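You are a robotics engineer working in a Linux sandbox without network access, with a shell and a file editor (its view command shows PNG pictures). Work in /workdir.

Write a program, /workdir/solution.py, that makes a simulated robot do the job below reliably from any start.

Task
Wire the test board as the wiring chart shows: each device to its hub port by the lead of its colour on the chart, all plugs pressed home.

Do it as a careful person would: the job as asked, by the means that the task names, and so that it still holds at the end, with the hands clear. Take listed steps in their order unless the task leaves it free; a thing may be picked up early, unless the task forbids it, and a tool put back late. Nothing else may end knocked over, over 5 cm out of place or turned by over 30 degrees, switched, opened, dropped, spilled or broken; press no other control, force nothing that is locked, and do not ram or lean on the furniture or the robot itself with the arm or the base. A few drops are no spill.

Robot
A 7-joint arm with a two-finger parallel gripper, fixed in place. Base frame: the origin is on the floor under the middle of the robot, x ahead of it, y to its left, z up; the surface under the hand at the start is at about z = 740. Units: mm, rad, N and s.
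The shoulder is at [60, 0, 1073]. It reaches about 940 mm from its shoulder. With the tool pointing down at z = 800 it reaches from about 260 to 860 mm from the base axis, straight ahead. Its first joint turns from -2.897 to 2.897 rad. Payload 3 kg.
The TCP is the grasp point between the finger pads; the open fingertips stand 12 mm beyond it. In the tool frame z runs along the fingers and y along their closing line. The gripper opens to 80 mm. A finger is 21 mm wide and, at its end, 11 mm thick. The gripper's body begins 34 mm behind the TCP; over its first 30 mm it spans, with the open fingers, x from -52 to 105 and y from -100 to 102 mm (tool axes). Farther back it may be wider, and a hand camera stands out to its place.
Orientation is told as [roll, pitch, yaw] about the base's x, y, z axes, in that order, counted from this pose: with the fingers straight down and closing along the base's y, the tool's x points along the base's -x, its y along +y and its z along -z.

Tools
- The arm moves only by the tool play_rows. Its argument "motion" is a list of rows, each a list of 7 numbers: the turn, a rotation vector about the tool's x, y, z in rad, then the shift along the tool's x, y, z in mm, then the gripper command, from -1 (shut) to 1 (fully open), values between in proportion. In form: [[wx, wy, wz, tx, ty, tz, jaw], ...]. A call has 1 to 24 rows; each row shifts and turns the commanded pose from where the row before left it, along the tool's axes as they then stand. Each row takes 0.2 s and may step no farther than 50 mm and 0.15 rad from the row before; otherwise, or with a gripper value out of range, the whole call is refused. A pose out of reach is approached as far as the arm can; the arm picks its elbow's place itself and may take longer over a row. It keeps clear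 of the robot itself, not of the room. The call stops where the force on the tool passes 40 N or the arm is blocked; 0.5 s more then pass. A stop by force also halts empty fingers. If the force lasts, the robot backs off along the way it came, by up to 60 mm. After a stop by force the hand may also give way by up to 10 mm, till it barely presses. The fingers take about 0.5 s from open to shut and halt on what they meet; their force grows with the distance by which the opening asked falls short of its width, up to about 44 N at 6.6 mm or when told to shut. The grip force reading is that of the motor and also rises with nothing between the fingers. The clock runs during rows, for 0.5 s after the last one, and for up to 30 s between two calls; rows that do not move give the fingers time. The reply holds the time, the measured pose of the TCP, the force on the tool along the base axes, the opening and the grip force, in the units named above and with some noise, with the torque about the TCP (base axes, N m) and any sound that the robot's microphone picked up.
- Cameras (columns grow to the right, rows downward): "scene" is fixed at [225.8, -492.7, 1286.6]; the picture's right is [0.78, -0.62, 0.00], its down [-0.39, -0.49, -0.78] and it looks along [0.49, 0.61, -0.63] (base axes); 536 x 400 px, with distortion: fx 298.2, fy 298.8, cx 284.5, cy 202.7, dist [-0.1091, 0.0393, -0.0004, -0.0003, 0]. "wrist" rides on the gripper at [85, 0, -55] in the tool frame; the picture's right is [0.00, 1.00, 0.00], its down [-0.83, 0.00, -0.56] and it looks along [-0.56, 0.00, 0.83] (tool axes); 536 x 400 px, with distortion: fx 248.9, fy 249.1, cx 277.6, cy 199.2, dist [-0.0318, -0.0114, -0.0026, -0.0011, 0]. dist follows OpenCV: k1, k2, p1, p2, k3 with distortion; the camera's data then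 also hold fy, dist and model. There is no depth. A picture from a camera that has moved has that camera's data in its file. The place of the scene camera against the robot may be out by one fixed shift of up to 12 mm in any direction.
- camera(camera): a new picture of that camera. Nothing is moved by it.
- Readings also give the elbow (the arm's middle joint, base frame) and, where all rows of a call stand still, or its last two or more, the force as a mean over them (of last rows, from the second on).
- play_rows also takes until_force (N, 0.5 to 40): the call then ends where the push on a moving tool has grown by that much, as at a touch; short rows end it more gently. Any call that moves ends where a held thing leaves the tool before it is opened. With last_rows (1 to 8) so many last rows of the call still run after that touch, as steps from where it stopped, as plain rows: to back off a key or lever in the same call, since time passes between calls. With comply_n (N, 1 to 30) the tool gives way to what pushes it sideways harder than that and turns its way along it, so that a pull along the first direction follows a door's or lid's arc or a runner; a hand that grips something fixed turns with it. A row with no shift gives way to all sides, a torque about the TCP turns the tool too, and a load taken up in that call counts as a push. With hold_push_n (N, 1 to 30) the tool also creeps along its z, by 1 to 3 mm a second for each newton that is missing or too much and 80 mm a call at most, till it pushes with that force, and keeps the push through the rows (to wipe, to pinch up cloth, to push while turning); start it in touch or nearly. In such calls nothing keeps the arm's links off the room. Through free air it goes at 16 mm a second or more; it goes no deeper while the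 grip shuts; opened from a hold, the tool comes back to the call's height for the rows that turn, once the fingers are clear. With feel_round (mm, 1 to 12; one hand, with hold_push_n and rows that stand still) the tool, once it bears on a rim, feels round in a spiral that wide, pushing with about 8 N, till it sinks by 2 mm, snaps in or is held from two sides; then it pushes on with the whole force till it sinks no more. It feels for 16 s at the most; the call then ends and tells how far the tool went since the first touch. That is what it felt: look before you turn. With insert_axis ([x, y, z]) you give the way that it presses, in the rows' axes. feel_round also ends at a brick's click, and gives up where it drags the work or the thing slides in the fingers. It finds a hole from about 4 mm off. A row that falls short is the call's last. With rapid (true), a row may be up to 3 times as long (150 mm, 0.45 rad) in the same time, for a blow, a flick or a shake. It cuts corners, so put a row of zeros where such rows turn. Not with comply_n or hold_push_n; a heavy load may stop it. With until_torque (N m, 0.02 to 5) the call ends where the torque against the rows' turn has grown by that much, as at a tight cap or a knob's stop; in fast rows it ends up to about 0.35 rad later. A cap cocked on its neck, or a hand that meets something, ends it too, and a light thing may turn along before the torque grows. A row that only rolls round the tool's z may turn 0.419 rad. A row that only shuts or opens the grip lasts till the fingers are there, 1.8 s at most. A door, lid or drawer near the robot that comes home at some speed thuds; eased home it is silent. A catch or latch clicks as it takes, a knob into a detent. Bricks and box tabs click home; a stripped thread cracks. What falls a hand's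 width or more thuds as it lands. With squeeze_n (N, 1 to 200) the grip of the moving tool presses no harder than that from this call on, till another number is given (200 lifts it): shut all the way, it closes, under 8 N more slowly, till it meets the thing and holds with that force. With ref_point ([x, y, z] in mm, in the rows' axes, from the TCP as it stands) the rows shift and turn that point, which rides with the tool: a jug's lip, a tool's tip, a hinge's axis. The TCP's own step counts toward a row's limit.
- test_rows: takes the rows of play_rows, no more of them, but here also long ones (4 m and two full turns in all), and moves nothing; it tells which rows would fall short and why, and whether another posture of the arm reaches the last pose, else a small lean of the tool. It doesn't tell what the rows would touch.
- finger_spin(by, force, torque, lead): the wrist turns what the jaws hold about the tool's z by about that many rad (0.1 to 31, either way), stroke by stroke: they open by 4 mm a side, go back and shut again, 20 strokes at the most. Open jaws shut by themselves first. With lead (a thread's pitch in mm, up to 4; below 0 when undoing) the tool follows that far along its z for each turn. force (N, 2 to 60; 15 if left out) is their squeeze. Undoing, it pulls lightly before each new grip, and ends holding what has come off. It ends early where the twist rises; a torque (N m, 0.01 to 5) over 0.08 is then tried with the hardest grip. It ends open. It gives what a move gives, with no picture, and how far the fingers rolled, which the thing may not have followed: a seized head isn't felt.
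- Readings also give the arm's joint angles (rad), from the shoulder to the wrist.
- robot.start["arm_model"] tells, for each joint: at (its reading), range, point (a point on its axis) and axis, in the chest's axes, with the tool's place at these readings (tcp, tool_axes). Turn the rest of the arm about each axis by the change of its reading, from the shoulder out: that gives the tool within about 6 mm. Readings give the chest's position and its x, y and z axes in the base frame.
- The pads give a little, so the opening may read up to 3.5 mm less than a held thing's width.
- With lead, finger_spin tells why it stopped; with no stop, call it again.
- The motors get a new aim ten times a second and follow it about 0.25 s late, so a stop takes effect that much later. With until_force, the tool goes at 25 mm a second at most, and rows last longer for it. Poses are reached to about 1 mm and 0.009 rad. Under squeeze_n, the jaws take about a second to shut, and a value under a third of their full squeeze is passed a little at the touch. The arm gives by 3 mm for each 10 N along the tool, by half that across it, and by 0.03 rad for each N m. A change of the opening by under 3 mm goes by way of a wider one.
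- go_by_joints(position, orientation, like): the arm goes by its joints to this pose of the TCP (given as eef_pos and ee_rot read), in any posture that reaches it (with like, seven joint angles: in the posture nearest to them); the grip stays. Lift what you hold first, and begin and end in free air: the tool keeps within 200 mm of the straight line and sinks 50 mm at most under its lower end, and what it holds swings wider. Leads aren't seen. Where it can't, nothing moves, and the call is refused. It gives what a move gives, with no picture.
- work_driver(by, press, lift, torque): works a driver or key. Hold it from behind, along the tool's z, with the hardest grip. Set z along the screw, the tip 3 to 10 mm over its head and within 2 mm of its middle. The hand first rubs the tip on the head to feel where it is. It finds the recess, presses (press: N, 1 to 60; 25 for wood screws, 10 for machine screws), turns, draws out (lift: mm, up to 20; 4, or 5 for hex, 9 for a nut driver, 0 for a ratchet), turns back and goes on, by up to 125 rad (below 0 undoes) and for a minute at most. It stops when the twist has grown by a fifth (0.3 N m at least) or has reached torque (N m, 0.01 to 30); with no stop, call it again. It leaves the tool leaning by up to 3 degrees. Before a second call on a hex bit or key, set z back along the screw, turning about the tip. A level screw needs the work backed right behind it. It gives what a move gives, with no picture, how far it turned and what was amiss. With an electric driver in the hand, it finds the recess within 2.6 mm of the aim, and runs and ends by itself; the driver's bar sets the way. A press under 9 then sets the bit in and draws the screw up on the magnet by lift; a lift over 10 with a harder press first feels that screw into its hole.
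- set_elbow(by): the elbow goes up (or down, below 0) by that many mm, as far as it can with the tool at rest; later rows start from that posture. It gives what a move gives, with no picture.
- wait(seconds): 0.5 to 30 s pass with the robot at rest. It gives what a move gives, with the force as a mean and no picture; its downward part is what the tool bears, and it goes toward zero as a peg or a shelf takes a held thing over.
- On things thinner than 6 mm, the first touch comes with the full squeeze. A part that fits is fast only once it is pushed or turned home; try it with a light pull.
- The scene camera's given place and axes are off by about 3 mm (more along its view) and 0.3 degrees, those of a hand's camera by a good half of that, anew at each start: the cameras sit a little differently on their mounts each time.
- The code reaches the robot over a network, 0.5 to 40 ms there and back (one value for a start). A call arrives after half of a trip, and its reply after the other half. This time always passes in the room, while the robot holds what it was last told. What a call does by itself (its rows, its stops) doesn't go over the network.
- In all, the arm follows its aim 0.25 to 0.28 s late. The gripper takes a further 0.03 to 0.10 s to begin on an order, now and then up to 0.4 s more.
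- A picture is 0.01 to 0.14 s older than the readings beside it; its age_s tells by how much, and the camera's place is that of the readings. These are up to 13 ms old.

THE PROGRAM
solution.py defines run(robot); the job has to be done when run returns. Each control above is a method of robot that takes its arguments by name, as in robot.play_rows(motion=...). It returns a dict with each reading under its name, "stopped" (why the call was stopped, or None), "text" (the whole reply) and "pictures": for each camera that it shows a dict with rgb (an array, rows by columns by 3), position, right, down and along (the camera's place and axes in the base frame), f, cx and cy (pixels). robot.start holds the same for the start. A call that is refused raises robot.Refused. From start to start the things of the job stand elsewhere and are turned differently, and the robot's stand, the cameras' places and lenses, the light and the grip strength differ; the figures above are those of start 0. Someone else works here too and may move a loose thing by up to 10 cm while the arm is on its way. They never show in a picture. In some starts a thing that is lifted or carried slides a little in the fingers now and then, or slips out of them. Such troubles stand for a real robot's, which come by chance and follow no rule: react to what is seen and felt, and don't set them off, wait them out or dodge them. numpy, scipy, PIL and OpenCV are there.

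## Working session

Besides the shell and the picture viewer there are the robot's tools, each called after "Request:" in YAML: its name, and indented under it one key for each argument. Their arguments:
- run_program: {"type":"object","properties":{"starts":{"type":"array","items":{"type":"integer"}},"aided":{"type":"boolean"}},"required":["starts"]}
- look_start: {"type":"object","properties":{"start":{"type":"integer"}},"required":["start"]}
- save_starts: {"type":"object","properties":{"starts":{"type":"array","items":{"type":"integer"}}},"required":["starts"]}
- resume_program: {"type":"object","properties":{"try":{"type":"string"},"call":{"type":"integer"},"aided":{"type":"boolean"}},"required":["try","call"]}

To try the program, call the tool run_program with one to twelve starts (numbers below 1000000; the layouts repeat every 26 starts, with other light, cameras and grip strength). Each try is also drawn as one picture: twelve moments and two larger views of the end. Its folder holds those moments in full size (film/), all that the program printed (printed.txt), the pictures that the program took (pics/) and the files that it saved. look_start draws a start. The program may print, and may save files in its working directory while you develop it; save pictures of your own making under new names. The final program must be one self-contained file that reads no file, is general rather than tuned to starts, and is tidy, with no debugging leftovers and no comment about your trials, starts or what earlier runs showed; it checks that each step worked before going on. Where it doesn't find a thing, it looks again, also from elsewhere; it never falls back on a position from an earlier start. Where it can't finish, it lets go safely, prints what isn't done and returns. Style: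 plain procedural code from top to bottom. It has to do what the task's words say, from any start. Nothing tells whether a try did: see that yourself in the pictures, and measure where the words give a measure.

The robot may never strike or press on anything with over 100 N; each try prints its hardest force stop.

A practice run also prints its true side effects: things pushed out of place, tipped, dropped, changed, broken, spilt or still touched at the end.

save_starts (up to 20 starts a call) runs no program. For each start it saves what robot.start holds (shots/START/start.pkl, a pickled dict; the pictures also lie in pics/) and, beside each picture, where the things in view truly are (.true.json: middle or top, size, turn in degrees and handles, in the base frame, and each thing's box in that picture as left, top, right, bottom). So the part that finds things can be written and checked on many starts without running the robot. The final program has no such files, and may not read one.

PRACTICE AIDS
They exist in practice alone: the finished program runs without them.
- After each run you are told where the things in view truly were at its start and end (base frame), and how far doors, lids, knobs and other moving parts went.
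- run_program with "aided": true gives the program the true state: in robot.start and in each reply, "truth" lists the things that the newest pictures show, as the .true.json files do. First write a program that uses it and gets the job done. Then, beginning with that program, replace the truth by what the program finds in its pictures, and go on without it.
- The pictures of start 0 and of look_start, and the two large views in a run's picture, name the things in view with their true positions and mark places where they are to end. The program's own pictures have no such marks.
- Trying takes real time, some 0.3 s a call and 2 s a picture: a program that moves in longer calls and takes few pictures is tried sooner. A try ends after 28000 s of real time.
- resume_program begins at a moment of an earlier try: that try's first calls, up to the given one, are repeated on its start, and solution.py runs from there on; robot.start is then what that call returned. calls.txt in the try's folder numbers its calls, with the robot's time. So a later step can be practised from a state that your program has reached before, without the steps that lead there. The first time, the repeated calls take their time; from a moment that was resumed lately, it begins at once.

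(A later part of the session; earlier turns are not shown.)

```bash
cd /workdir && sh mk.sh && wc -l src/*.py && cat src/a_head.py src/b_geom.py src/c_motion.py
```

```text
   44 src/a_head.py
   89 src/b_geom.py
  121 src/c_motion.py
  153 src/d_board.py
  169 src/e_plug.py
   51 src/f_hand.py
  203 src/g_plan.py
  272 src/h_job.py
 1102 total
"""Wire the test board as its chart shows, guided by the wrist camera and by touch."""
import itertools

import cv2
import numpy as np
from scipy.optimize import least_squares
from scipy.spatial.transform import Rotation

UP = np.array([0.0, 0.0, 1.0])
FINGERS_DOWN = np.diag([-1.0, 1.0, -1.0])
SHOULDER = np.array([60.0, 0.0, 1073.0])
CAMERA = np.array([85.0, 0.0, -55.0])

# The board's frame: u to the right, v to the back, h up from the table; mm.
BOX_TOP = 36.5
DEVICES = ("STOP", "GATE", "VALVE", "LAMP")
SOCKETS = {"STOP": (-220, -6), "GATE": (-140, -6), "port 1": (-69, 0), "port 2": (-23, 0),
           "port 3": (23, 0), "port 4": (69, 0), "VALVE": (140, -6), "LAMP": (220, -6)}
COLOURS = ("red", "yellow", "blue", "white")

# A plug, along its axis from its middle.
PLUG_RADIUS = 7.4
PLUG_TIP = 26.0
SEATED = 52.0           # height of its middle when it sits home
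HOME = 1.0              # by how much it may be seen higher

GRIP_PITCH = 48.0       # of the plug against the tool's x, for plugging in
LEAD_SPAN = 400.0       # from plug to plug of a loose lead
TETHER_SPAN = 280.0     # from a seated plug to the other one on the table
# Ways of the plug's tip to a hole: straight down, then ways that push a cable off it to the back or to the front.
SWEEPS = (((0, 0, 3),), ((0, -30, 14), (0, -30, 2.5), (0, 11, 2.5), (0, 0, 3)),
          ((0, 11, 14), (0, 11, 2.5), (0, -30, 2.5), (0, 0, 3)))
CHART_ROWS = (205, 149, 93, 37)

TABLE_HEIGHT = 740.0
TRAVEL_HEIGHT = 200.0
CARRY_HEIGHT = 95.0
# Camera places in the board's frame: u, v, h, the tool's lean and its turn.
BOARD_VIEWS = ((120, -120, 250, 20, 80), (90, -130, 130, -36), (-90, -130, 130, -36), (-120, -120, 250, 20, -80))
SOCKET_VIEWS = tuple((u, -185, 95, -38) for u in (-180, -55, 55, 180))
SURVEY_VIEWS = ((-130, -170, 340, 14), (0, -210, 370, 8), (130, -170, 340, 14))
SEARCH_VIEWS = ((-330, -170, 320, 14), (-190, -70, 260, 22), (0, -60, 260, 24), (190, -70, 260, 22), (330, -170, 320, 14))

state = {}


# ---------------------------------------------------------------- geometry

def unit(v):
    return v / np.maximum(np.linalg.norm(v, axis=-1, keepdims=True), 1e-9)


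def heading(degrees, pitch=0.0):
    a, b = np.broadcast_arrays(np.radians(degrees), np.radians(pitch))
    return np.stack([np.cos(a) * np.cos(b), np.sin(a) * np.cos(b), np.sin(b)], -1)


def azimuth(v):
    return np.degrees(np.arctan2(v[..., 1], v[..., 0]))


def angle(a, b):
    return np.degrees(np.arccos(np.clip(np.sum(unit(a) * unit(b), -1), -1, 1)))


def tool_axes(yaw, lean, roll=0.0):
    """The tool's axes as columns; a positive lean raises the camera's side."""
    return Rotation.from_euler("ZYX", np.stack(np.broadcast_arrays(yaw, lean, roll), -1), degrees=True).as_matrix() @ FINGERS_DOWN


def board_axes(yaw):
    return np.array([heading(yaw - 90), heading(yaw), UP])


def from_board(*uvh):
    return state["origin"] + np.stack(np.broadcast_arrays(*uvh), -1) @ board_axes(state["yaw"])


def to_board(points):
    return (points - state["origin"]) @ board_axes(state["yaw"]).T


def project(view, points):
    x, y, depth = np.tensordot(view["axes"], points - view["position"], (1, -1))
    depth = np.maximum(depth, 1e-3)
    x, y = x / depth, y / depth
    k1, k2, p1, p2, k3 = view["dist"]
    r2 = np.minimum(x * x + y * y, 3.0)
    radial = 1 + r2 * (k1 + r2 * (k2 + r2 * k3))
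    column = view["f"] * (x * radial + 2 * p1 * x * y + p2 * (r2 + 2 * x * x)) + view["cx"]
    row = view["fy"] * (y * radial + p1 * (r2 + 2 * y * y) + 2 * p2 * x * y) + view["cy"]
    return np.stack([column, row], -1)


def sight_line(view, pixel):
    lens = np.array([[view["f"], 0, view["cx"]], [0, view["fy"], view["cy"]], [0, 0, 1]])
    flat = cv2.undistortPoints(np.array([[pixel]], float), lens, np.array(view["dist"], float))
    return unit(np.append(flat, 1.0) @ view["axes"])


def sample(image, pixels, outside=0):
    """The image's values at a two-dimensional array of pixel positions."""
    return cv2.remap(image, pixels.astype(np.float32), None, cv2.INTER_LINEAR,
                     borderMode=cv2.BORDER_CONSTANT, borderValue=outside)


def grid(across, down):
    return np.meshgrid(np.arange(*across, dtype=float), np.arange(*down, dtype=float))


def correlate(image, template, noise=8.0):
    """Normalised correlation that stays low on blank ground."""
    template = ((template - template.mean()) / template.std()).astype(np.float32)
    h, w = template.shape
    image = image - image.mean()
    mean, square = (cv2.boxFilter(a, -1, (w, h), anchor=(0, 0))[:1 - h, :1 - w] for a in (image, image * image))
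    spread = np.sqrt(np.maximum(square - mean * mean, 0) + noise ** 2)
    return cv2.matchTemplate(image, template / template.size, cv2.TM_CCORR) / spread


def climb(score, start, spread, rounds=7, batch=160):
    """Random search for the best score near start; the spread shrinks to that of the best trials."""
    random = np.random.default_rng(0)
    best, factor = np.array(start, float), np.diag(spread)
    middle = best
    for _ in range(rounds):
        trials = np.vstack([best, middle, middle + random.standard_normal((batch, len(best))) @ factor])
        scores = score(trials)
        top = trials[np.argsort(-scores)[:batch // 8]]
        best, middle = top[0], top.mean(0)
        scatter = 0.75 * np.cov(top.T) + 0.25 * factor.T @ factor
        factor = np.linalg.cholesky(scatter + 1e-9 * np.eye(len(best))).T
    return best, scores.max()


# ---------------------------------------------------------------- moving and looking

def note(reply):
    state["tcp"] = np.array(reply["eef_pos"], float)
    state["tool"] = Rotation.from_euler("xyz", reply["ee_rot"]).as_matrix() @ FINGERS_DOWN
    state["opening"] = reply["opening"]
    state["doubt"] |= "pop" in reply["text"]
    return reply


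def tool_angles(position, tool):
    """Yaw, lean and roll; the yaw is counted through the range that the last joint covers."""
    yaw, lean, roll = Rotation.from_matrix(tool @ FINGERS_DOWN).as_euler("ZYX", degrees=True)
    gap = azimuth(position - SHOULDER) - 135
    return np.array([(yaw - gap) % 360 + gap, lean, roll])


def rows_through(poses, step, turn):
    rows, position, tool = [], state["tcp"], state["tool"]
    for goal, goal_tool in poses:
        start, first, last = position, tool_angles(position, tool), tool_angles(goal, goal_tool)
        count = int(max(np.linalg.norm(goal - start) / step, np.radians(np.linalg.norm(last - first)) / turn)) + 1
        for share in np.arange(1, count + 1) / count:
            ahead, turned = start + share * (goal - start), tool_axes(*(first + share * (last - first)))
            spin = Rotation.from_matrix(tool.T @ turned).as_rotvec()
            rows.append(np.r_[spin, tool.T @ (ahead - position), state["jaw"]].tolist())
            position, tool = ahead, turned
    return rows


def arrived(position, tool):
    return np.linalg.norm(state["tcp"] - position) < 6 and abs(state["tool"] - tool).max() < 0.05


def move(robot, poses, step=45.0, **options):
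    """Moves through the poses; tells whether it got to the last one."""
    for way in (poses, poses[-1:]):
        rows = rows_through(way, step, 0.13)
        for i in range(0, len(rows), 24):
            if note(robot.play_rows(motion=rows[i:i + 24], **options))["stopped"]:
                return False
        if arrived(*poses[-1]):
            return True
        say("   off", robot.n, state["tcp"] - poses[-1][0], abs(state["tool"] - poses[-1][1]).max(), robot.q)
    return False


def settle(robot, position, tool):
    """Takes out what a move left of its error."""
    for _ in range(3):
        if np.linalg.norm(state["tcp"] - position) > 0.6 and not move(robot, [(position, tool)]):
            return False
    return True


def set_jaws(robot, opening):
    state["jaw"] = opening / 40 - 1
    note(robot.play_rows(motion=[[0, 0, 0, 0, 0, 0, state["jaw"]]] * 3))


def at_height(position, height):
    return np.array([position[0], position[1], state["origin"][2] + height])


def overhang(tcps, tools, sockets):
    """For each hand pose, how far the palm reaches back in among the cables that rise from these sockets."""
    corners = np.array(list(itertools.product((-41, 33), (-101, -50, 0, 50, 101), (-35, -90))))
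    u, v, _ = np.moveaxis(to_board(tcps[:, None] + corners @ tools.transpose(0, 2, 1)), 2, 0)
    places = [SOCKETS[socket][0] for socket in sockets]
    among = (u > min(places, default=np.inf) - 60) & (u < max(places, default=0) + 60)
    return (among * np.maximum(v + 45, 0)).max(1)


def way_up(height):
    """Out from under the cables, then up to that height."""
    start, tool = state["tcp"], state["tool"]
    _, v, h = to_board(start)
    if v < -45 and h < TRAVEL_HEIGHT - 30:
        start = start - overhang(start[None], tool[None], state["seated"]) * heading(state["yaw"])
    return [(start, tool), (at_height(start, max(height, h)), tool)]


def route(position, tool, height):
    """Up to that height, the turn well before the board, across, and down to the pose."""
    poses = [(state["tcp"], state["tool"]), *way_up(height)]
    above = at_height(position, max(height, to_board(position)[2]))
    turning = abs(tool - state["tool"]).max() > 0.4
    leave, arrive = (p - turning * max(to_board(p)[1] + 150, 0) * heading(state["yaw"]) for p in (poses[-1][0], above))
    poses += [(leave, state["tool"]), (arrive, tool), (above, tool), (position, tool)]
    return [poses[i] for i in range(1, 7) if i == 4 or np.linalg.norm(poses[i][0] - poses[i - 1][0]) > 1]


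def reachable(robot, poses):
    return robot.test_rows(motion=rows_through(poses, 250.0, 0.6))["text"].startswith("every row is in reach")


def look(robot):
    """A wrist picture taken at rest, with the camera's corrected place."""
    note(robot.wait(seconds=0.5))
    view = dict(robot.camera(camera="wrist")["pictures"]["wrist"], tcp=state["tcp"], tool=state["tool"])
    view["position"] = np.array(view["position"], float)
    view["axes"] = np.array([view["right"], view["down"], view["along"]], float)
    view["grey"] = view["rgb"].astype(np.float32).mean(2)
    column, row = grid((view["grey"].shape[1],), (view["grey"].shape[0],))
    between_fingers = (abs(column - view["cx"]) < 1.15 * state["opening"] - 4) & (row < view["cy"] + 175)
    view["open"] = ((row < view["cy"] + 62) | between_fingers).astype(np.float32)
    return corrected(view, state["camera error"])


def look_from(robot, u, v, h, lean, turn=0, height=TRAVEL_HEIGHT):
    """A picture with the camera at that place in the board's frame."""
    tool = tool_axes(state["yaw"] + turn, lean)
    move(robot, route(from_board(u, v, h) - tool @ CAMERA, tool, height))
    return look(robot)


def in_turn(places):
    """The camera places, beginning on the side where the hand is."""
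    return sorted(places, reverse=bool(to_board(state["tcp"])[0] > 0))
```

```bash
cd /workdir && cat src/g_plan.py
```

```text
# ---------------------------------------------------------------- maps and plans

MAP_U, MAP_V = grid((-560, 561, 2), (-440, 441, 2))


def on_map(layer, points):
    return sample(layer, (to_board(points)[..., :2] - (MAP_U[0, 0], MAP_V[0, 0])) / 2)


def widen(layer, mm):
    return cv2.dilate(layer, cv2.getStructuringElement(cv2.MORPH_ELLIPSE, (mm + 1, mm + 1)))


def distance_from(mask):
    return 2 * cv2.distanceTransform((~mask).astype(np.uint8), cv2.DIST_L2, 5)


def map_board(seated):
    """A map of the heights of the board, its devices, the seated plugs and the chart."""
    heights = 6.0 * ((abs(MAP_U) < 271) & (MAP_V > -51) & (MAP_V < 67))
    heights[(abs(MAP_U) < 95) & (abs(MAP_V) < 32)] = BOX_TOP
    for (u, _), fitting in zip(map(SOCKETS.get, DEVICES), (60, 54, 58, 66)):
        heights[(abs(MAP_U - u) < 28) & (MAP_V > -37) & (MAP_V < 51)] = BOX_TOP
        heights[(abs(MAP_U - u) < 19) & (MAP_V > 15) & (MAP_V < 52)] = fitting
    for u, v in map(SOCKETS.get, seated):
        heights[np.hypot(MAP_U - u, MAP_V - v) < 8] = 90
    u, v, yaw = state["chart"]
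    across, back = (heading(yaw + a)[0] * (MAP_U - u) + heading(yaw + a)[1] * (MAP_V - v) for a in (0, 90))
    return np.maximum(heights, (abs(across) < 215) * np.clip(1.73 * (back + 8), 0, 275)).astype(np.float32)


def map_plugs(plugs):
    heights = np.zeros(MAP_U.shape, np.float32)
    for plug, (s, radius) in itertools.product(plugs, ((-22, 4), (-10, 7), (-3, 7), (4, 7), (11, 7), (22, 4))):
        u, v, h = to_board(plug["middle"] + s * plug["axis"])
        inside = np.hypot(MAP_U - u, MAP_V - v) < radius + 1
        heights[inside] = np.maximum(heights[inside], h + radius)
    return heights


def map_table(views, board, plugs):
    """Maps of the heights of all that must not be touched, of the way to the table's edge and of each cable."""
    pixels = [project(view, from_board(MAP_U, MAP_V, 3.0)) for view in views]
    seen = np.array([sample(view["open"], p) > 0.9 for view, p in zip(views, pixels)])

    def layers(shade):
        return np.sort([sample(shades(view)[shade], p) * s for view, p, s in zip(views, pixels, seen)], 0)

    bare = layers("table")[-1] > 0.5
    count, patches, stats, _ = cv2.connectedComponentsWithStats(bare.astype(np.uint8))
    wide = np.isin(patches, 1 + np.flatnonzero(stats[1:count, cv2.CC_STAT_AREA] > 1500))
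    top = cv2.fillConvexPoly(np.zeros(bare.shape, np.uint8), cv2.convexHull(np.argwhere(wide)[:, ::-1]), 1) > 0
    covered = top & ~bare & seen.any(0) & ~((abs(MAP_U) < 280) & (MAP_V > -62)) & (widen(map_plugs(plugs), 4) == 0)
    bulky = distance_from(distance_from(~covered) > 9.5) < 13
    cables = {colour: layers(colour)[-2] * (top & ~bulky & ((abs(MAP_U) > 300) | (MAP_V < -42))) for colour in COLOURS}
    cables["white"] *= widen(board, 4) == 0
    return {"solid": np.maximum(board, np.float32(32) * bulky), "edge": distance_from(~top), "cables": cables}


def lies_over(upper, lower):
    """How clearly one cable's map fills a gap in the other's."""
    points = np.argwhere(upper > 0.6)[:, None, ::-1]
    if len(points) == 0:
        return 0.0
    ways = heading(np.arange(0, 180, 6))[:, :2]
    ends = [np.min([sample(lower, points + k * ways) for k in (-far, -near, near, far)], 0).max(1)
            for near, far in ((3.5, 5.5), (7, 9), (11, 13))]
    gap = np.max(ends, 0) - sample(widen(lower, 2), points)[:, 0]
    return float(gap.max())


def clutter(maps, plugs, own):
    """Heights of the other leads' cables and of all loose plugs but this one."""
    cables = np.max([maps["cables"][colour] for colour in COLOURS if colour != own["colour"]], 0) > 0.5
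    cables &= widen(map_plugs([own]), 2) == 0
    return np.maximum(np.float32(5) * cables, map_plugs([plug for plug in plugs if plug is not own]))


def hand_points(opening):
    """Points on the fingers, with the way they close, and on the rest of the hand; in the tool's axes."""
    fingers = [(x, side * y, z) for x in (-10.5, 0, 10.5) for side in (-1, 1) for z in (12, 2)
               for y in (9, opening / 2, opening / 2 + 5.5, opening / 2 + 11)]
    fingers += [(x, side * (opening / 2 + y), z) for x in (-11, 11) for side in (-1, 1)
                for y, z in ((16, -10), (20, -17), (25, -25), (30, -33))]
    body = [(x, y, z) for x, z in ((-33, -35), (-11, -35), (11, -35), (33, -35), (-38, -50), (-38, -70), (-38, -95), (33, -65))
            for y in range(-100, 101, 20)]
    body += [(-43, y, z) for y in (-65, -45, 45, 65) for z in (-44, -70, -95)]
    body += [(x, y, z) for x, z in ((-52, -49), (-52, -75), (-52, -100), (65, -47), (85, -47), (103, -45))
             for y in (-24, 0, 24)]
    body += [(*(55 * heading(a)[:2]), z) for a in range(0, 360, 30) for z in (-110, -160, -210, -260)]
    return np.array(fingers, float), np.array(body, float)


def headroom(layer, tcps, tools, points):
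    """For each hand pose, the least height of the points over the map."""
    placed = tcps[:, None] + points @ tools.transpose(0, 2, 1)
    return (placed[..., 2] - state["origin"][2] - on_map(layer, placed)).min(1)


def grip_places(middle, axis, tools, along, depth):
    """The TCPs with which the fingertips reach that deep past the plug's axis."""
    inward = unit(tools[..., 2] - (tools[..., 2] @ axis)[..., None] * axis)
    corner = 12 * np.sum(tools[..., 2] * inward, -1) + 10.5 * abs(np.sum(tools[..., 0] * inward, -1))
    return middle + np.multiply.outer(along, axis) + (depth - corner)[..., None] * inward


def suits_arm(tcps, tools, margin=0.0):
    """Whether the wrist is within the arm's reach and the hand's yaw within the last joint's range."""
    flange = tcps - 207 * tools[..., 2] - SHOULDER
    along = np.sum(flange * tools[..., 2], -1)
    wrist = np.hypot(along, np.sqrt(np.sum(flange * flange, -1) - along * along) - 88)
    return (wrist < 705 - margin) & (abs(wrist_twist(tcps, tools)) < 150 - margin)


def wrist_twist(tcps, tools):
    """Degrees from the middle of the last joint's range."""
    return (azimuth(tools[..., 1]) - azimuth(tcps - SHOULDER) + 45) % 360 - 180


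def beside_board(middles, margin=0):
    """Whether a plug there can only be gripped with the palm over the sockets."""
    u, v, _ = to_board(middles).T
    return (abs(u) < 305 + margin) & (v > -112 - margin)


def plan_grips(maps, plugs, plug):
    """Ways to take the plug, cheapest first. A slanted grip serves to plug it in, any other only to lay it elsewhere."""
    soft, near, far = clutter(maps, plugs, plug), maps["solid"], widen(maps["solid"], 8)
    axis, dip = plug["axis"], 90 - angle(plug["axis"], -UP)
    rolls = (0, -2, 2) + tuple(range(-170, 180, 20)) * int(dip > 30)
    slanted = [(180, min(GRIP_PITCH - less - dip, 52), roll, -4.5, 6.7) for less in (0, 4) for roll in rolls]
    plain = itertools.product((0, 180), (0, 18, 32, -12), (0, -7, 7, -13, 13, -19, 19, -30, 30), (-3, 7, -9),
                              (6.7, 5, 3.5, 2, 0.7))
    flip, lean, roll, along, depth = np.array(slanted + list(plain), float).T
    direct = (np.arange(len(flip)) < len(slanted)) & (abs(lean + dip - GRIP_PITCH) < 6)
    tools = Rotation.from_rotvec(np.radians(roll)[:, None] * axis).as_matrix() @ tool_axes(azimuth(axis) + flip, lean)
    tcps = grip_places(plug["middle"], axis, tools, along, depth)
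    base = (np.where(direct, 0, 40) + abs(lean - direct * lean[0]) / 4 + abs(roll * np.cos(np.radians(dip))) / 3
            + abs(along + 3) / 2 + 5 * (6.7 - depth) + abs(wrist_twist(tcps, tools)) / 30 + overhang(tcps, tools, state["seated"]))
    for place, tool in state["misses"]:
        if np.linalg.norm(place - plug["middle"]) < 15:
            base += 25 + 45 * (abs(tools - tool).max((1, 2)) < 0.25)
    grips = []
    for opening in (32, 21):
        fingers, body = hand_points(opening)
        free = (headroom(near, tcps, tools, fingers) > -0.3) & (headroom(far, tcps, tools, body) > 2) & suits_arm(tcps, tools)
        snag = np.minimum(headroom(soft, tcps, tools, fingers), 0) + np.minimum(headroom(widen(soft, 8), tcps, tools, body) - 1, 0)
        grips += [{"cost": base[i] - 12 * snag[i] + (32 - opening) / 3, "tcp": tcps[i], "tool": tools[i], "opening": opening,
                   "along": along[i], "depth": depth[i], "direct": direct[i]} for i in np.flatnonzero(free)]
    return sorted(grips, key=lambda grip: grip["cost"])


def plan_spots(maps, plugs, plug, socket, anchor, span):
    """Free places and bearings, best first, to lay the plug for a slanted grip; its cable leads to the anchor."""
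    u, v, veer = (a.ravel() for a in np.meshgrid(np.arange(-320, 321, 12), np.arange(-300, -99, 8), np.arange(-60, 61, 20)))
    middles = from_board(u, v, PLUG_RADIUS)
    length = np.linalg.norm((middles - anchor)[:, :2], axis=1)
    bearings = azimuth(middles - anchor) + veer
    keep = (length < span + 10) & (length > span - 170) & suits_arm(middles + 9 * UP, tool_axes(bearings + 180, GRIP_PITCH), 20)
    middles, length, bearings, veer = middles[keep], length[keep], bearings[keep], veer[keep]
    if len(middles) == 0:
        return []
    turns = Rotation.from_euler("z", bearings, degrees=True).as_matrix()
    slant = tool_axes(180, GRIP_PITCH)
    tcps = middles + turns @ grip_places(np.zeros(3), heading(0), slant, -4.5, 6.7)
    spine = middles[:, None] + np.array([-45, -30, -15, 0, 15, 28])[:, None] * heading(bearings)[:, None]
    soft = clutter(maps, plugs, plug)
    room = (on_map(distance_from(soft > 0), spine) + (20, 14, 0, 0, 6, 12)).min(1)
    costs = (2 * np.maximum(36 - room, 0) + 3 * np.maximum(35 - on_map(maps["edge"], spine).min(1), 0)
             + abs(length - span + 35) / 4 + abs(veer) / 3 + np.linalg.norm(middles - plug["middle"], axis=1) / 12)
    costs += 30 * (headroom(widen(soft, 12), tcps, turns @ slant, hand_points(32)[1]) < 2)
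    costs += overhang(tcps, turns @ slant, SOCKETS) + 100 * beside_board(middles, 12)
    if span == TETHER_SPAN:
        costs += angle(heading(bearings), from_board(*SOCKETS[socket], 0) - anchor) / 3
    for place in state["spots used"]:
        costs += 40 * (np.linalg.norm(middles - place, axis=1) < 40)
    for margin, fine in ((10, 500), (26, 20), (40, 8)):
        costs += fine * (headroom(widen(maps["solid"], margin), tcps, turns @ slant, np.vstack(hand_points(32))) < 0)
    return [(middles[i], bearings[i]) for i in np.argsort(costs)[:60] if costs[i] < 500]


def plan_socket(plugs, plug, wiring):
    """A cost and the socket for this plug, then where its cable leads and how far.

    The other end should be left lying well, and the ends must not cross: that twists the cable into a low loop.
    """
    free = [socket for socket in wiring if wiring[socket] == plug["colour"] and socket not in state["seated"]]
    if len(free) == 1:
        taken = next(socket for socket in state["seated"] if wiring[socket] == plug["colour"])
        return 0.0, free[0], from_board(*SOCKETS[taken], 0), TETHER_SPAN
    others = [other["middle"] for other in plugs if other["colour"] == plug["colour"] and other is not plug]
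    anchor = (others or [plug["middle"] - 380 * plug["axis"]])[0]
    end, options = to_board(anchor)[:2], []
    for socket, other in itertools.permutations(free):
        hole = np.array(SOCKETS[socket])
        span = np.linalg.norm(end - hole)
        dragged_to = hole + (end - hole) * min((TETHER_SPAN + 25) / span, 1)
        crossed = (hole[0] - SOCKETS[other][0]) * (to_board(plug["middle"])[0] - end[0]) < 0
        cost = max((TETHER_SPAN - span) / 4, (span - TETHER_SPAN) / 10) + max(dragged_to[1] + 150, 0) / 2 + 150 * crossed
        options.append((cost, socket))
    return *min(options), anchor, LEAD_SPAN
```

```bash
cd /workdir && cat src/h_job.py
```

```text
# ---------------------------------------------------------------- handling

def holding():
    return 10.0 < state["opening"] < 16.5


def take(robot, views, plug, grip):
    """Looks at the plug again from close by and grips it; gives its pose in the tool's axes, or None."""
    set_jaws(robot, grip["opening"])
    if not move(robot, route(grip["tcp"] + 65 * UP, grip["tool"], TRAVEL_HEIGHT)):
        return None
    close = look(robot)
    fitted = refine_plug([close] if plug["flat"] else [close, *views], plug, plug["flat"], spread=1.5)
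    say("  close", plug_score([close], plug["colour"], fitted["middle"][None], fitted["axis"][None])[0], fitted["middle"] - plug["middle"], angle(fitted["axis"], plug["axis"]), truth_of(fitted))
    if plug_score([close], plug["colour"], fitted["middle"][None], fitted["axis"][None])[0] < 0.62:
        return None
    tool = Rotation.from_rotvec(UP * np.cross(plug["axis"], fitted["axis"])[2]).as_matrix() @ grip["tool"]
    tcp = grip_places(fitted["middle"], fitted["axis"], tool, grip["along"], grip["depth"])
    if not (move(robot, [(tcp + 14 * UP, tool)], step=25, until_force=12) and settle(robot, tcp + 14 * UP, tool)):
        return None
    move(robot, [(tcp, tool)], step=4, until_force=10)
    if abs(state["tcp"][2] - tcp[2]) > 3.5 + max(grip["depth"] - 5, 0):
        return None
    settle(robot, tcp, tool)
    set_jaws(robot, 0)
    say("  gripped", state["opening"], state["tcp"] - tcp)
    if not holding():
        return None
    middle = state["tool"].T @ (fitted["middle"] - state["tcp"]) * (1, 0, 1)
    return [middle, unit(state["tool"].T @ fitted["axis"] * (1, 0, 1))]


def let_go(robot, way):
    """Opens the fingers a little and draws the hand away."""
    set_jaws(robot, max(state["opening"] + 12, 26))
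    move(robot, [(state["tcp"] + way, state["tool"])], step=20)


def lay_down(robot, held, spots):
    """Lays the held plug flat on the first of the spots that the arm reaches."""
    middle, axis = held
    pitch = np.degrees(np.arctan2(axis[2], axis[0]))
    backward = abs(pitch) > 90
    lean = np.clip((pitch + 180 * backward + 180) % 360 - 180, -12, 52)
    _, v, h = to_board(state["tcp"])
    height = max(h + 10, 50) if v < -50 else CARRY_HEIGHT + 20
    move(robot, [(at_height(state["tcp"], max(h, 36)), state["tool"])], step=15)
    for spot, bearing in spots:
        tool = tool_axes(bearing + 180 * (not backward), lean)
        lowest = min((hand_points(26)[0] @ tool[2]).min(), *(tool[2] @ (middle + s * axis) - 7.4 for s in (-14, 16)))
        tcp = at_height(spot - tool @ middle, 1 - lowest)
        poses = route(tcp + 12 * UP, tool, height)
        if suits_arm(tcp, tool) and reachable(robot, poses):
            state["spots used"].append(spot)
            say("  lay", to_board(spot), bearing - state["yaw"] + 90, lean)
            if move(robot, poses, step=25):
                move(robot, [(tcp, tool)], step=4, until_force=6)
            break
    let_go(robot, 70 * UP)


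def check_grip(robot, held):
    """Measures how the plug sits in the fingers; None if it is gone or can't be plugged in like that."""
    if not holding():
        return None
    middle, axis, quality = held_plug(look(robot), *held)
    say("  held", middle, 90 - angle(axis, UP), quality, truth_held())
    if angle(axis, held[1]) < 5 and np.linalg.norm(middle - held[0]) < 3.5:
        middle, axis = (middle + held[0]) / 2, axis + held[1]
    held[:] = middle * (1, 0, 1), unit(axis * (1, 0, 1))
    fingertip = (np.array([10.5, 0, 12]) - held[0]) @ held[1]
    return held if quality > 0.3 and 40 < 90 - angle(held[1], UP) < 60 and -2 < fingertip < 15.8 else None


def upright_pose(held, tip, turn=0):
    """The hand's pose, reaching in from the front, that holds the plug upright with its tip there."""
    tool = tool_axes(state["yaw"] + turn, -angle(held[1], UP))
    return tip - tool @ (held[0] + PLUG_TIP * held[1]), tool


def rock_in(robot, held, swing):
    """Pushes the held plug down and rocks it to and fro by that many rad."""
    rows = [[0, swing / 6 * sign, 0, 0, 0, 0, -1] for sign in [1] * 6 + [-1] * 12 + [1] * 6]
    return note(robot.play_rows(motion=rows, hold_push_n=18, insert_axis=(state["tool"].T @ -UP).tolist(),
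                                ref_point=(held[0] + 22 * held[1]).tolist()))


def press_home(robot, held, hole):
    """Feels for the hole and presses; a plug that jams is rocked under the push. Tells whether it snapped in."""
    reply = note(robot.play_rows(motion=[[0, 0, 0, 0, 0, 0, -1]] * 24, hold_push_n=18, feel_round=7,
                                 insert_axis=(state["tool"].T @ -UP).tolist()))
    tip = state["tcp"] + state["tool"] @ (held[0] + PLUG_TIP * held[1])
    say("  pressed", "snap" in reply["text"], to_board(tip) - to_board(hole))
    if "snap" not in reply["text"] and holding() and tip[2] < hole[2] - 2.5:
        reply = rock_in(robot, held, 0.12)
        say("  rocked", "snap" in reply["text"], to_board(state["tcp"] + state["tool"] @ (held[0] + PLUG_TIP * held[1])) - to_board(hole))
    return "snap" in reply["text"]


def leave_socket(robot, socket, colour):
    """Lets go of the plug in the socket and backs away; tells whether it is seen to sit home."""
    let_go(robot, -70 * state["tool"][:, 2])
    state["dbg"] = []
    rise = seated_plug([look(robot)], socket, colour)
    say("  SEATED" if rise is not None and rise < HOME else "DOUBT", socket, *state["dbg"])
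    yaw = tool_angles(state["tcp"], state["tool"])[0]
    move(robot, [(state["tcp"] - 70 * heading(state["yaw"]) + 25 * UP, tool_axes(yaw, -25))])
    return rise is not None and rise < HOME


def press_again(robot, socket, colour):
    """Grips the plug that stands in the socket and pushes it home; tells whether there was one, and whether it sits home."""
    axis = heading(0, GRIP_PITCH)
    held = -grip_places(np.zeros(3), axis, np.eye(3), -4.5, 6.7), axis
    tcp, tool = upright_pose(held, from_board(*SOCKETS[socket], SEATED - PLUG_TIP + 1.5))
    behind = tcp - 60 * tool[:, 2]
    set_jaws(robot, 32)
    if not move(robot, route(behind - 35 * heading(state["yaw"]), tool, 130) + [(behind, tool)]):
        return True, False
    if move(robot, [(tcp, tool)], step=10, until_force=10) and settle(robot, tcp, tool):
        set_jaws(robot, 0)
    there = state["opening"] > 10
    say("AGAIN", robot.n, socket, state["opening"])
    if holding():
        rock_in(robot, held, 0.05)
    return there, leave_socket(robot, socket, colour)


def plug_in(robot, held, socket):
    """Carries the held plug to the socket and presses it home; tells whether it snapped in."""
    hole, front = from_board(*SOCKETS[socket], BOX_TOP), -heading(state["yaw"])
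    move(robot, [(state["tcp"] + 15 * UP, state["tool"])], step=15)
    if not (move(robot, way_up(CARRY_HEIGHT), step=25) and check_grip(robot, held)):
        return False
    for turn in (0, 15, -15, 28, -28):
        poses = route(*upright_pose(held, hole + 70 * front + 25 * UP, turn), CARRY_HEIGHT)
        if reachable(robot, poses + [upright_pose(held, hole - 10 * UP, turn)]):
            break
    if not move(robot, poses, step=30):
        return False
    for sweep in SWEEPS:
        if not (move(robot, [upright_pose(held, hole + 14 * UP, turn)], step=20) and check_grip(robot, held)):
            return False
        poses = [upright_pose(held, hole + np.array(offset) @ board_axes(state["yaw"]), turn) for offset in sweep]
        if not (move(robot, poses, step=6) and settle(robot, *poses[-1])):
            return False
        if press_home(robot, held, hole):
            return True
        move(robot, [(state["tcp"] + 16 * UP, state["tool"])], step=4)
    return False


# ---------------------------------------------------------------- the job

def loose_plugs(views, board, wiring):
    places = [from_board(*SOCKETS[socket], SEATED) for socket in state["seated"]]
    plugs = []
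    for colour in COLOURS:
        wanted = sum(wiring[socket] == colour for socket in wiring if socket not in state["seated"])
        found = [plug for plug in (find_plugs(views, colour) if wanted else [])
                 if plug["score"] > 0.7 and all(np.linalg.norm(plug["middle"] - place) > 15 for place in places)
                 and to_board(plug["middle"])[2] > on_map(board, plug["middle"][None, None]).item() - 1]
        plugs += found[:wanted]
    return plugs


def choose(robot, maps, plugs, wiring):
    """The plug to take next, with its grip: first those beside the board, then a lead that is begun; last one under another."""
    options = []
    for plug in plugs:
        colour = plug["colour"]
        others = {other["colour"] for other in plugs} - {colour}
        buried = sum(lies_over(maps["cables"][c], maps["cables"][colour])
                     > max(0.35, lies_over(maps["cables"][colour], maps["cables"][c])) for c in others)
        begun = any(wiring[socket] == colour for socket in state["seated"])
        beside = beside_board(plug["middle"])
        grips = plan_grips(maps, plugs, plug)
        say("  plug", colour, to_board(plug["middle"]), int(azimuth(plug["axis"]) - state["yaw"] + 90), "flat" if plug["flat"] else int(angle(plug["axis"], -UP)), plug["score"], "buried", buried, *plan_socket(plugs, plug, wiring)[:2], [(int(g["cost"]), g["direct"]) for g in grips[:1]])
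        extra = (plan_socket(plugs, plug, wiring)[0] + (40 * buried - 300 if beside else 120 * buried) - 150 * begun
                 + 200 * max(0.85 - plug["score"], 0))
        grips = grips[:4] + [grip for grip in grips[4:] if not grip["direct"]][:12:3]
        options += [(grip["cost"] + extra + 100 * (beside and grip["direct"] and not begun), plug, grip) for grip in grips]
    for _, plug, grip in sorted(options, key=lambda option: option[0]):
        if reachable(robot, route(grip["tcp"], grip["tool"], TRAVEL_HEIGHT)):
            return plug, grip
    return None, None


def work_on(robot, views, maps, plugs, plug, grip, wiring):
    """Plugs that plug in, or lays it where it can be gripped for that."""
    _, socket, anchor, span = plan_socket(plugs, plug, wiring)
    say("TAKE", robot.n, plug["colour"], to_board(plug["middle"]), "->", socket if grip["direct"] else "aside", int(grip["cost"]), grip["opening"], grip["depth"], tool_angles(grip["tcp"], grip["tool"]) - (state["yaw"], 0, 0))
    held = take(robot, views, plug, grip)
    if held is None:
        say("MISS", robot.n, state["opening"], state["tcp"] - grip["tcp"])
        state["misses"].append((plug["middle"], grip["tool"]))
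        let_go(robot, 30 * UP)
    elif grip["direct"] and plug_in(robot, held, socket):
        state["seated"].add(socket)
        state["doubt"] |= not leave_socket(robot, socket, plug["colour"])
    elif state["opening"] > 2:
        lay_down(robot, held, plan_spots(maps, plugs, plug, socket, anchor, span))
    else:
        say("LOST", robot.n)
        let_go(robot, 30 * UP)


def inspect(robot, wiring):
    """Looks over the seated plugs, presses the doubtful ones and strikes off those that are out; gives those still in doubt."""
    pressed = set()
    for _ in range(3):
        state["doubt"] = False
        views = [look_from(robot, *place, height=130) for place in in_turn(SOCKET_VIEWS)]
        doubtful = set()
        for socket in sorted(state["seated"]):
            state["dbg"] = []
            rise = seated_plug(views, socket, wiring[socket])
            say("  inspect", socket, *state["dbg"])
            if rise is None or rise > HOME:
                doubtful.add(socket)
        if doubtful <= pressed:
            break
        for socket in sorted(doubtful, key=SOCKETS.get):
            there, home = press_again(robot, socket, wiring[socket])
            if not there:
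                state["seated"].remove(socket)
            if not there or home:
                doubtful.remove(socket)
            pressed.add(socket)
    return doubtful


def wire_up(robot, wiring):
    """Works plug by plug, looking over the table anew each time; gives the sockets that aren't known to be done."""
    places, doubtful = SURVEY_VIEWS, set()
    for _ in range(40):
        if state["doubt"] or len(state["seated"]) == len(wiring):
            doubtful = inspect(robot, wiring)
            if len(state["seated"]) == len(wiring):
                break
        views = [look_from(robot, *place) for place in in_turn(places)]
        board = map_board(state["seated"])
        plugs = loose_plugs(views, board, wiring)
        maps = map_table(views, board, plugs)
        say("SURVEY", robot.n, len(LOG) - 2, int(robot.clock))
        plug, grip = choose(robot, maps, plugs, wiring)
        if plug is not None:
            work_on(robot, views, maps, plugs, plug, grip, wiring)
        elif places != SURVEY_VIEWS:
            break
        places = SURVEY_VIEWS + SEARCH_VIEWS * (plug is None)
    return doubtful | (set(wiring) - state["seated"])


def run(robot):
    state.update({"jaw": 1.0, "camera error": np.zeros(6), "seated": set(), "doubt": False, "misses": [], "spots used": []})
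    note(robot.start)
    views = find_board(robot)
    if views is None:
        print("Not done: the test board was not found.")
        return
    learn_colours(views)
    wiring = read_chart(robot, views)
    if wiring is None:
        print("Not done: the wiring chart could not be read.")
        return
    left = wire_up(robot, wiring)
    tool = tool_axes(state["yaw"], 0)
    move(robot, route(from_board(0, -200, 260), tool, TRAVEL_HEIGHT))
    print("Not done: no plug is known to sit home in " + ", ".join(sorted(left)) if left else "The board is wired.")
```

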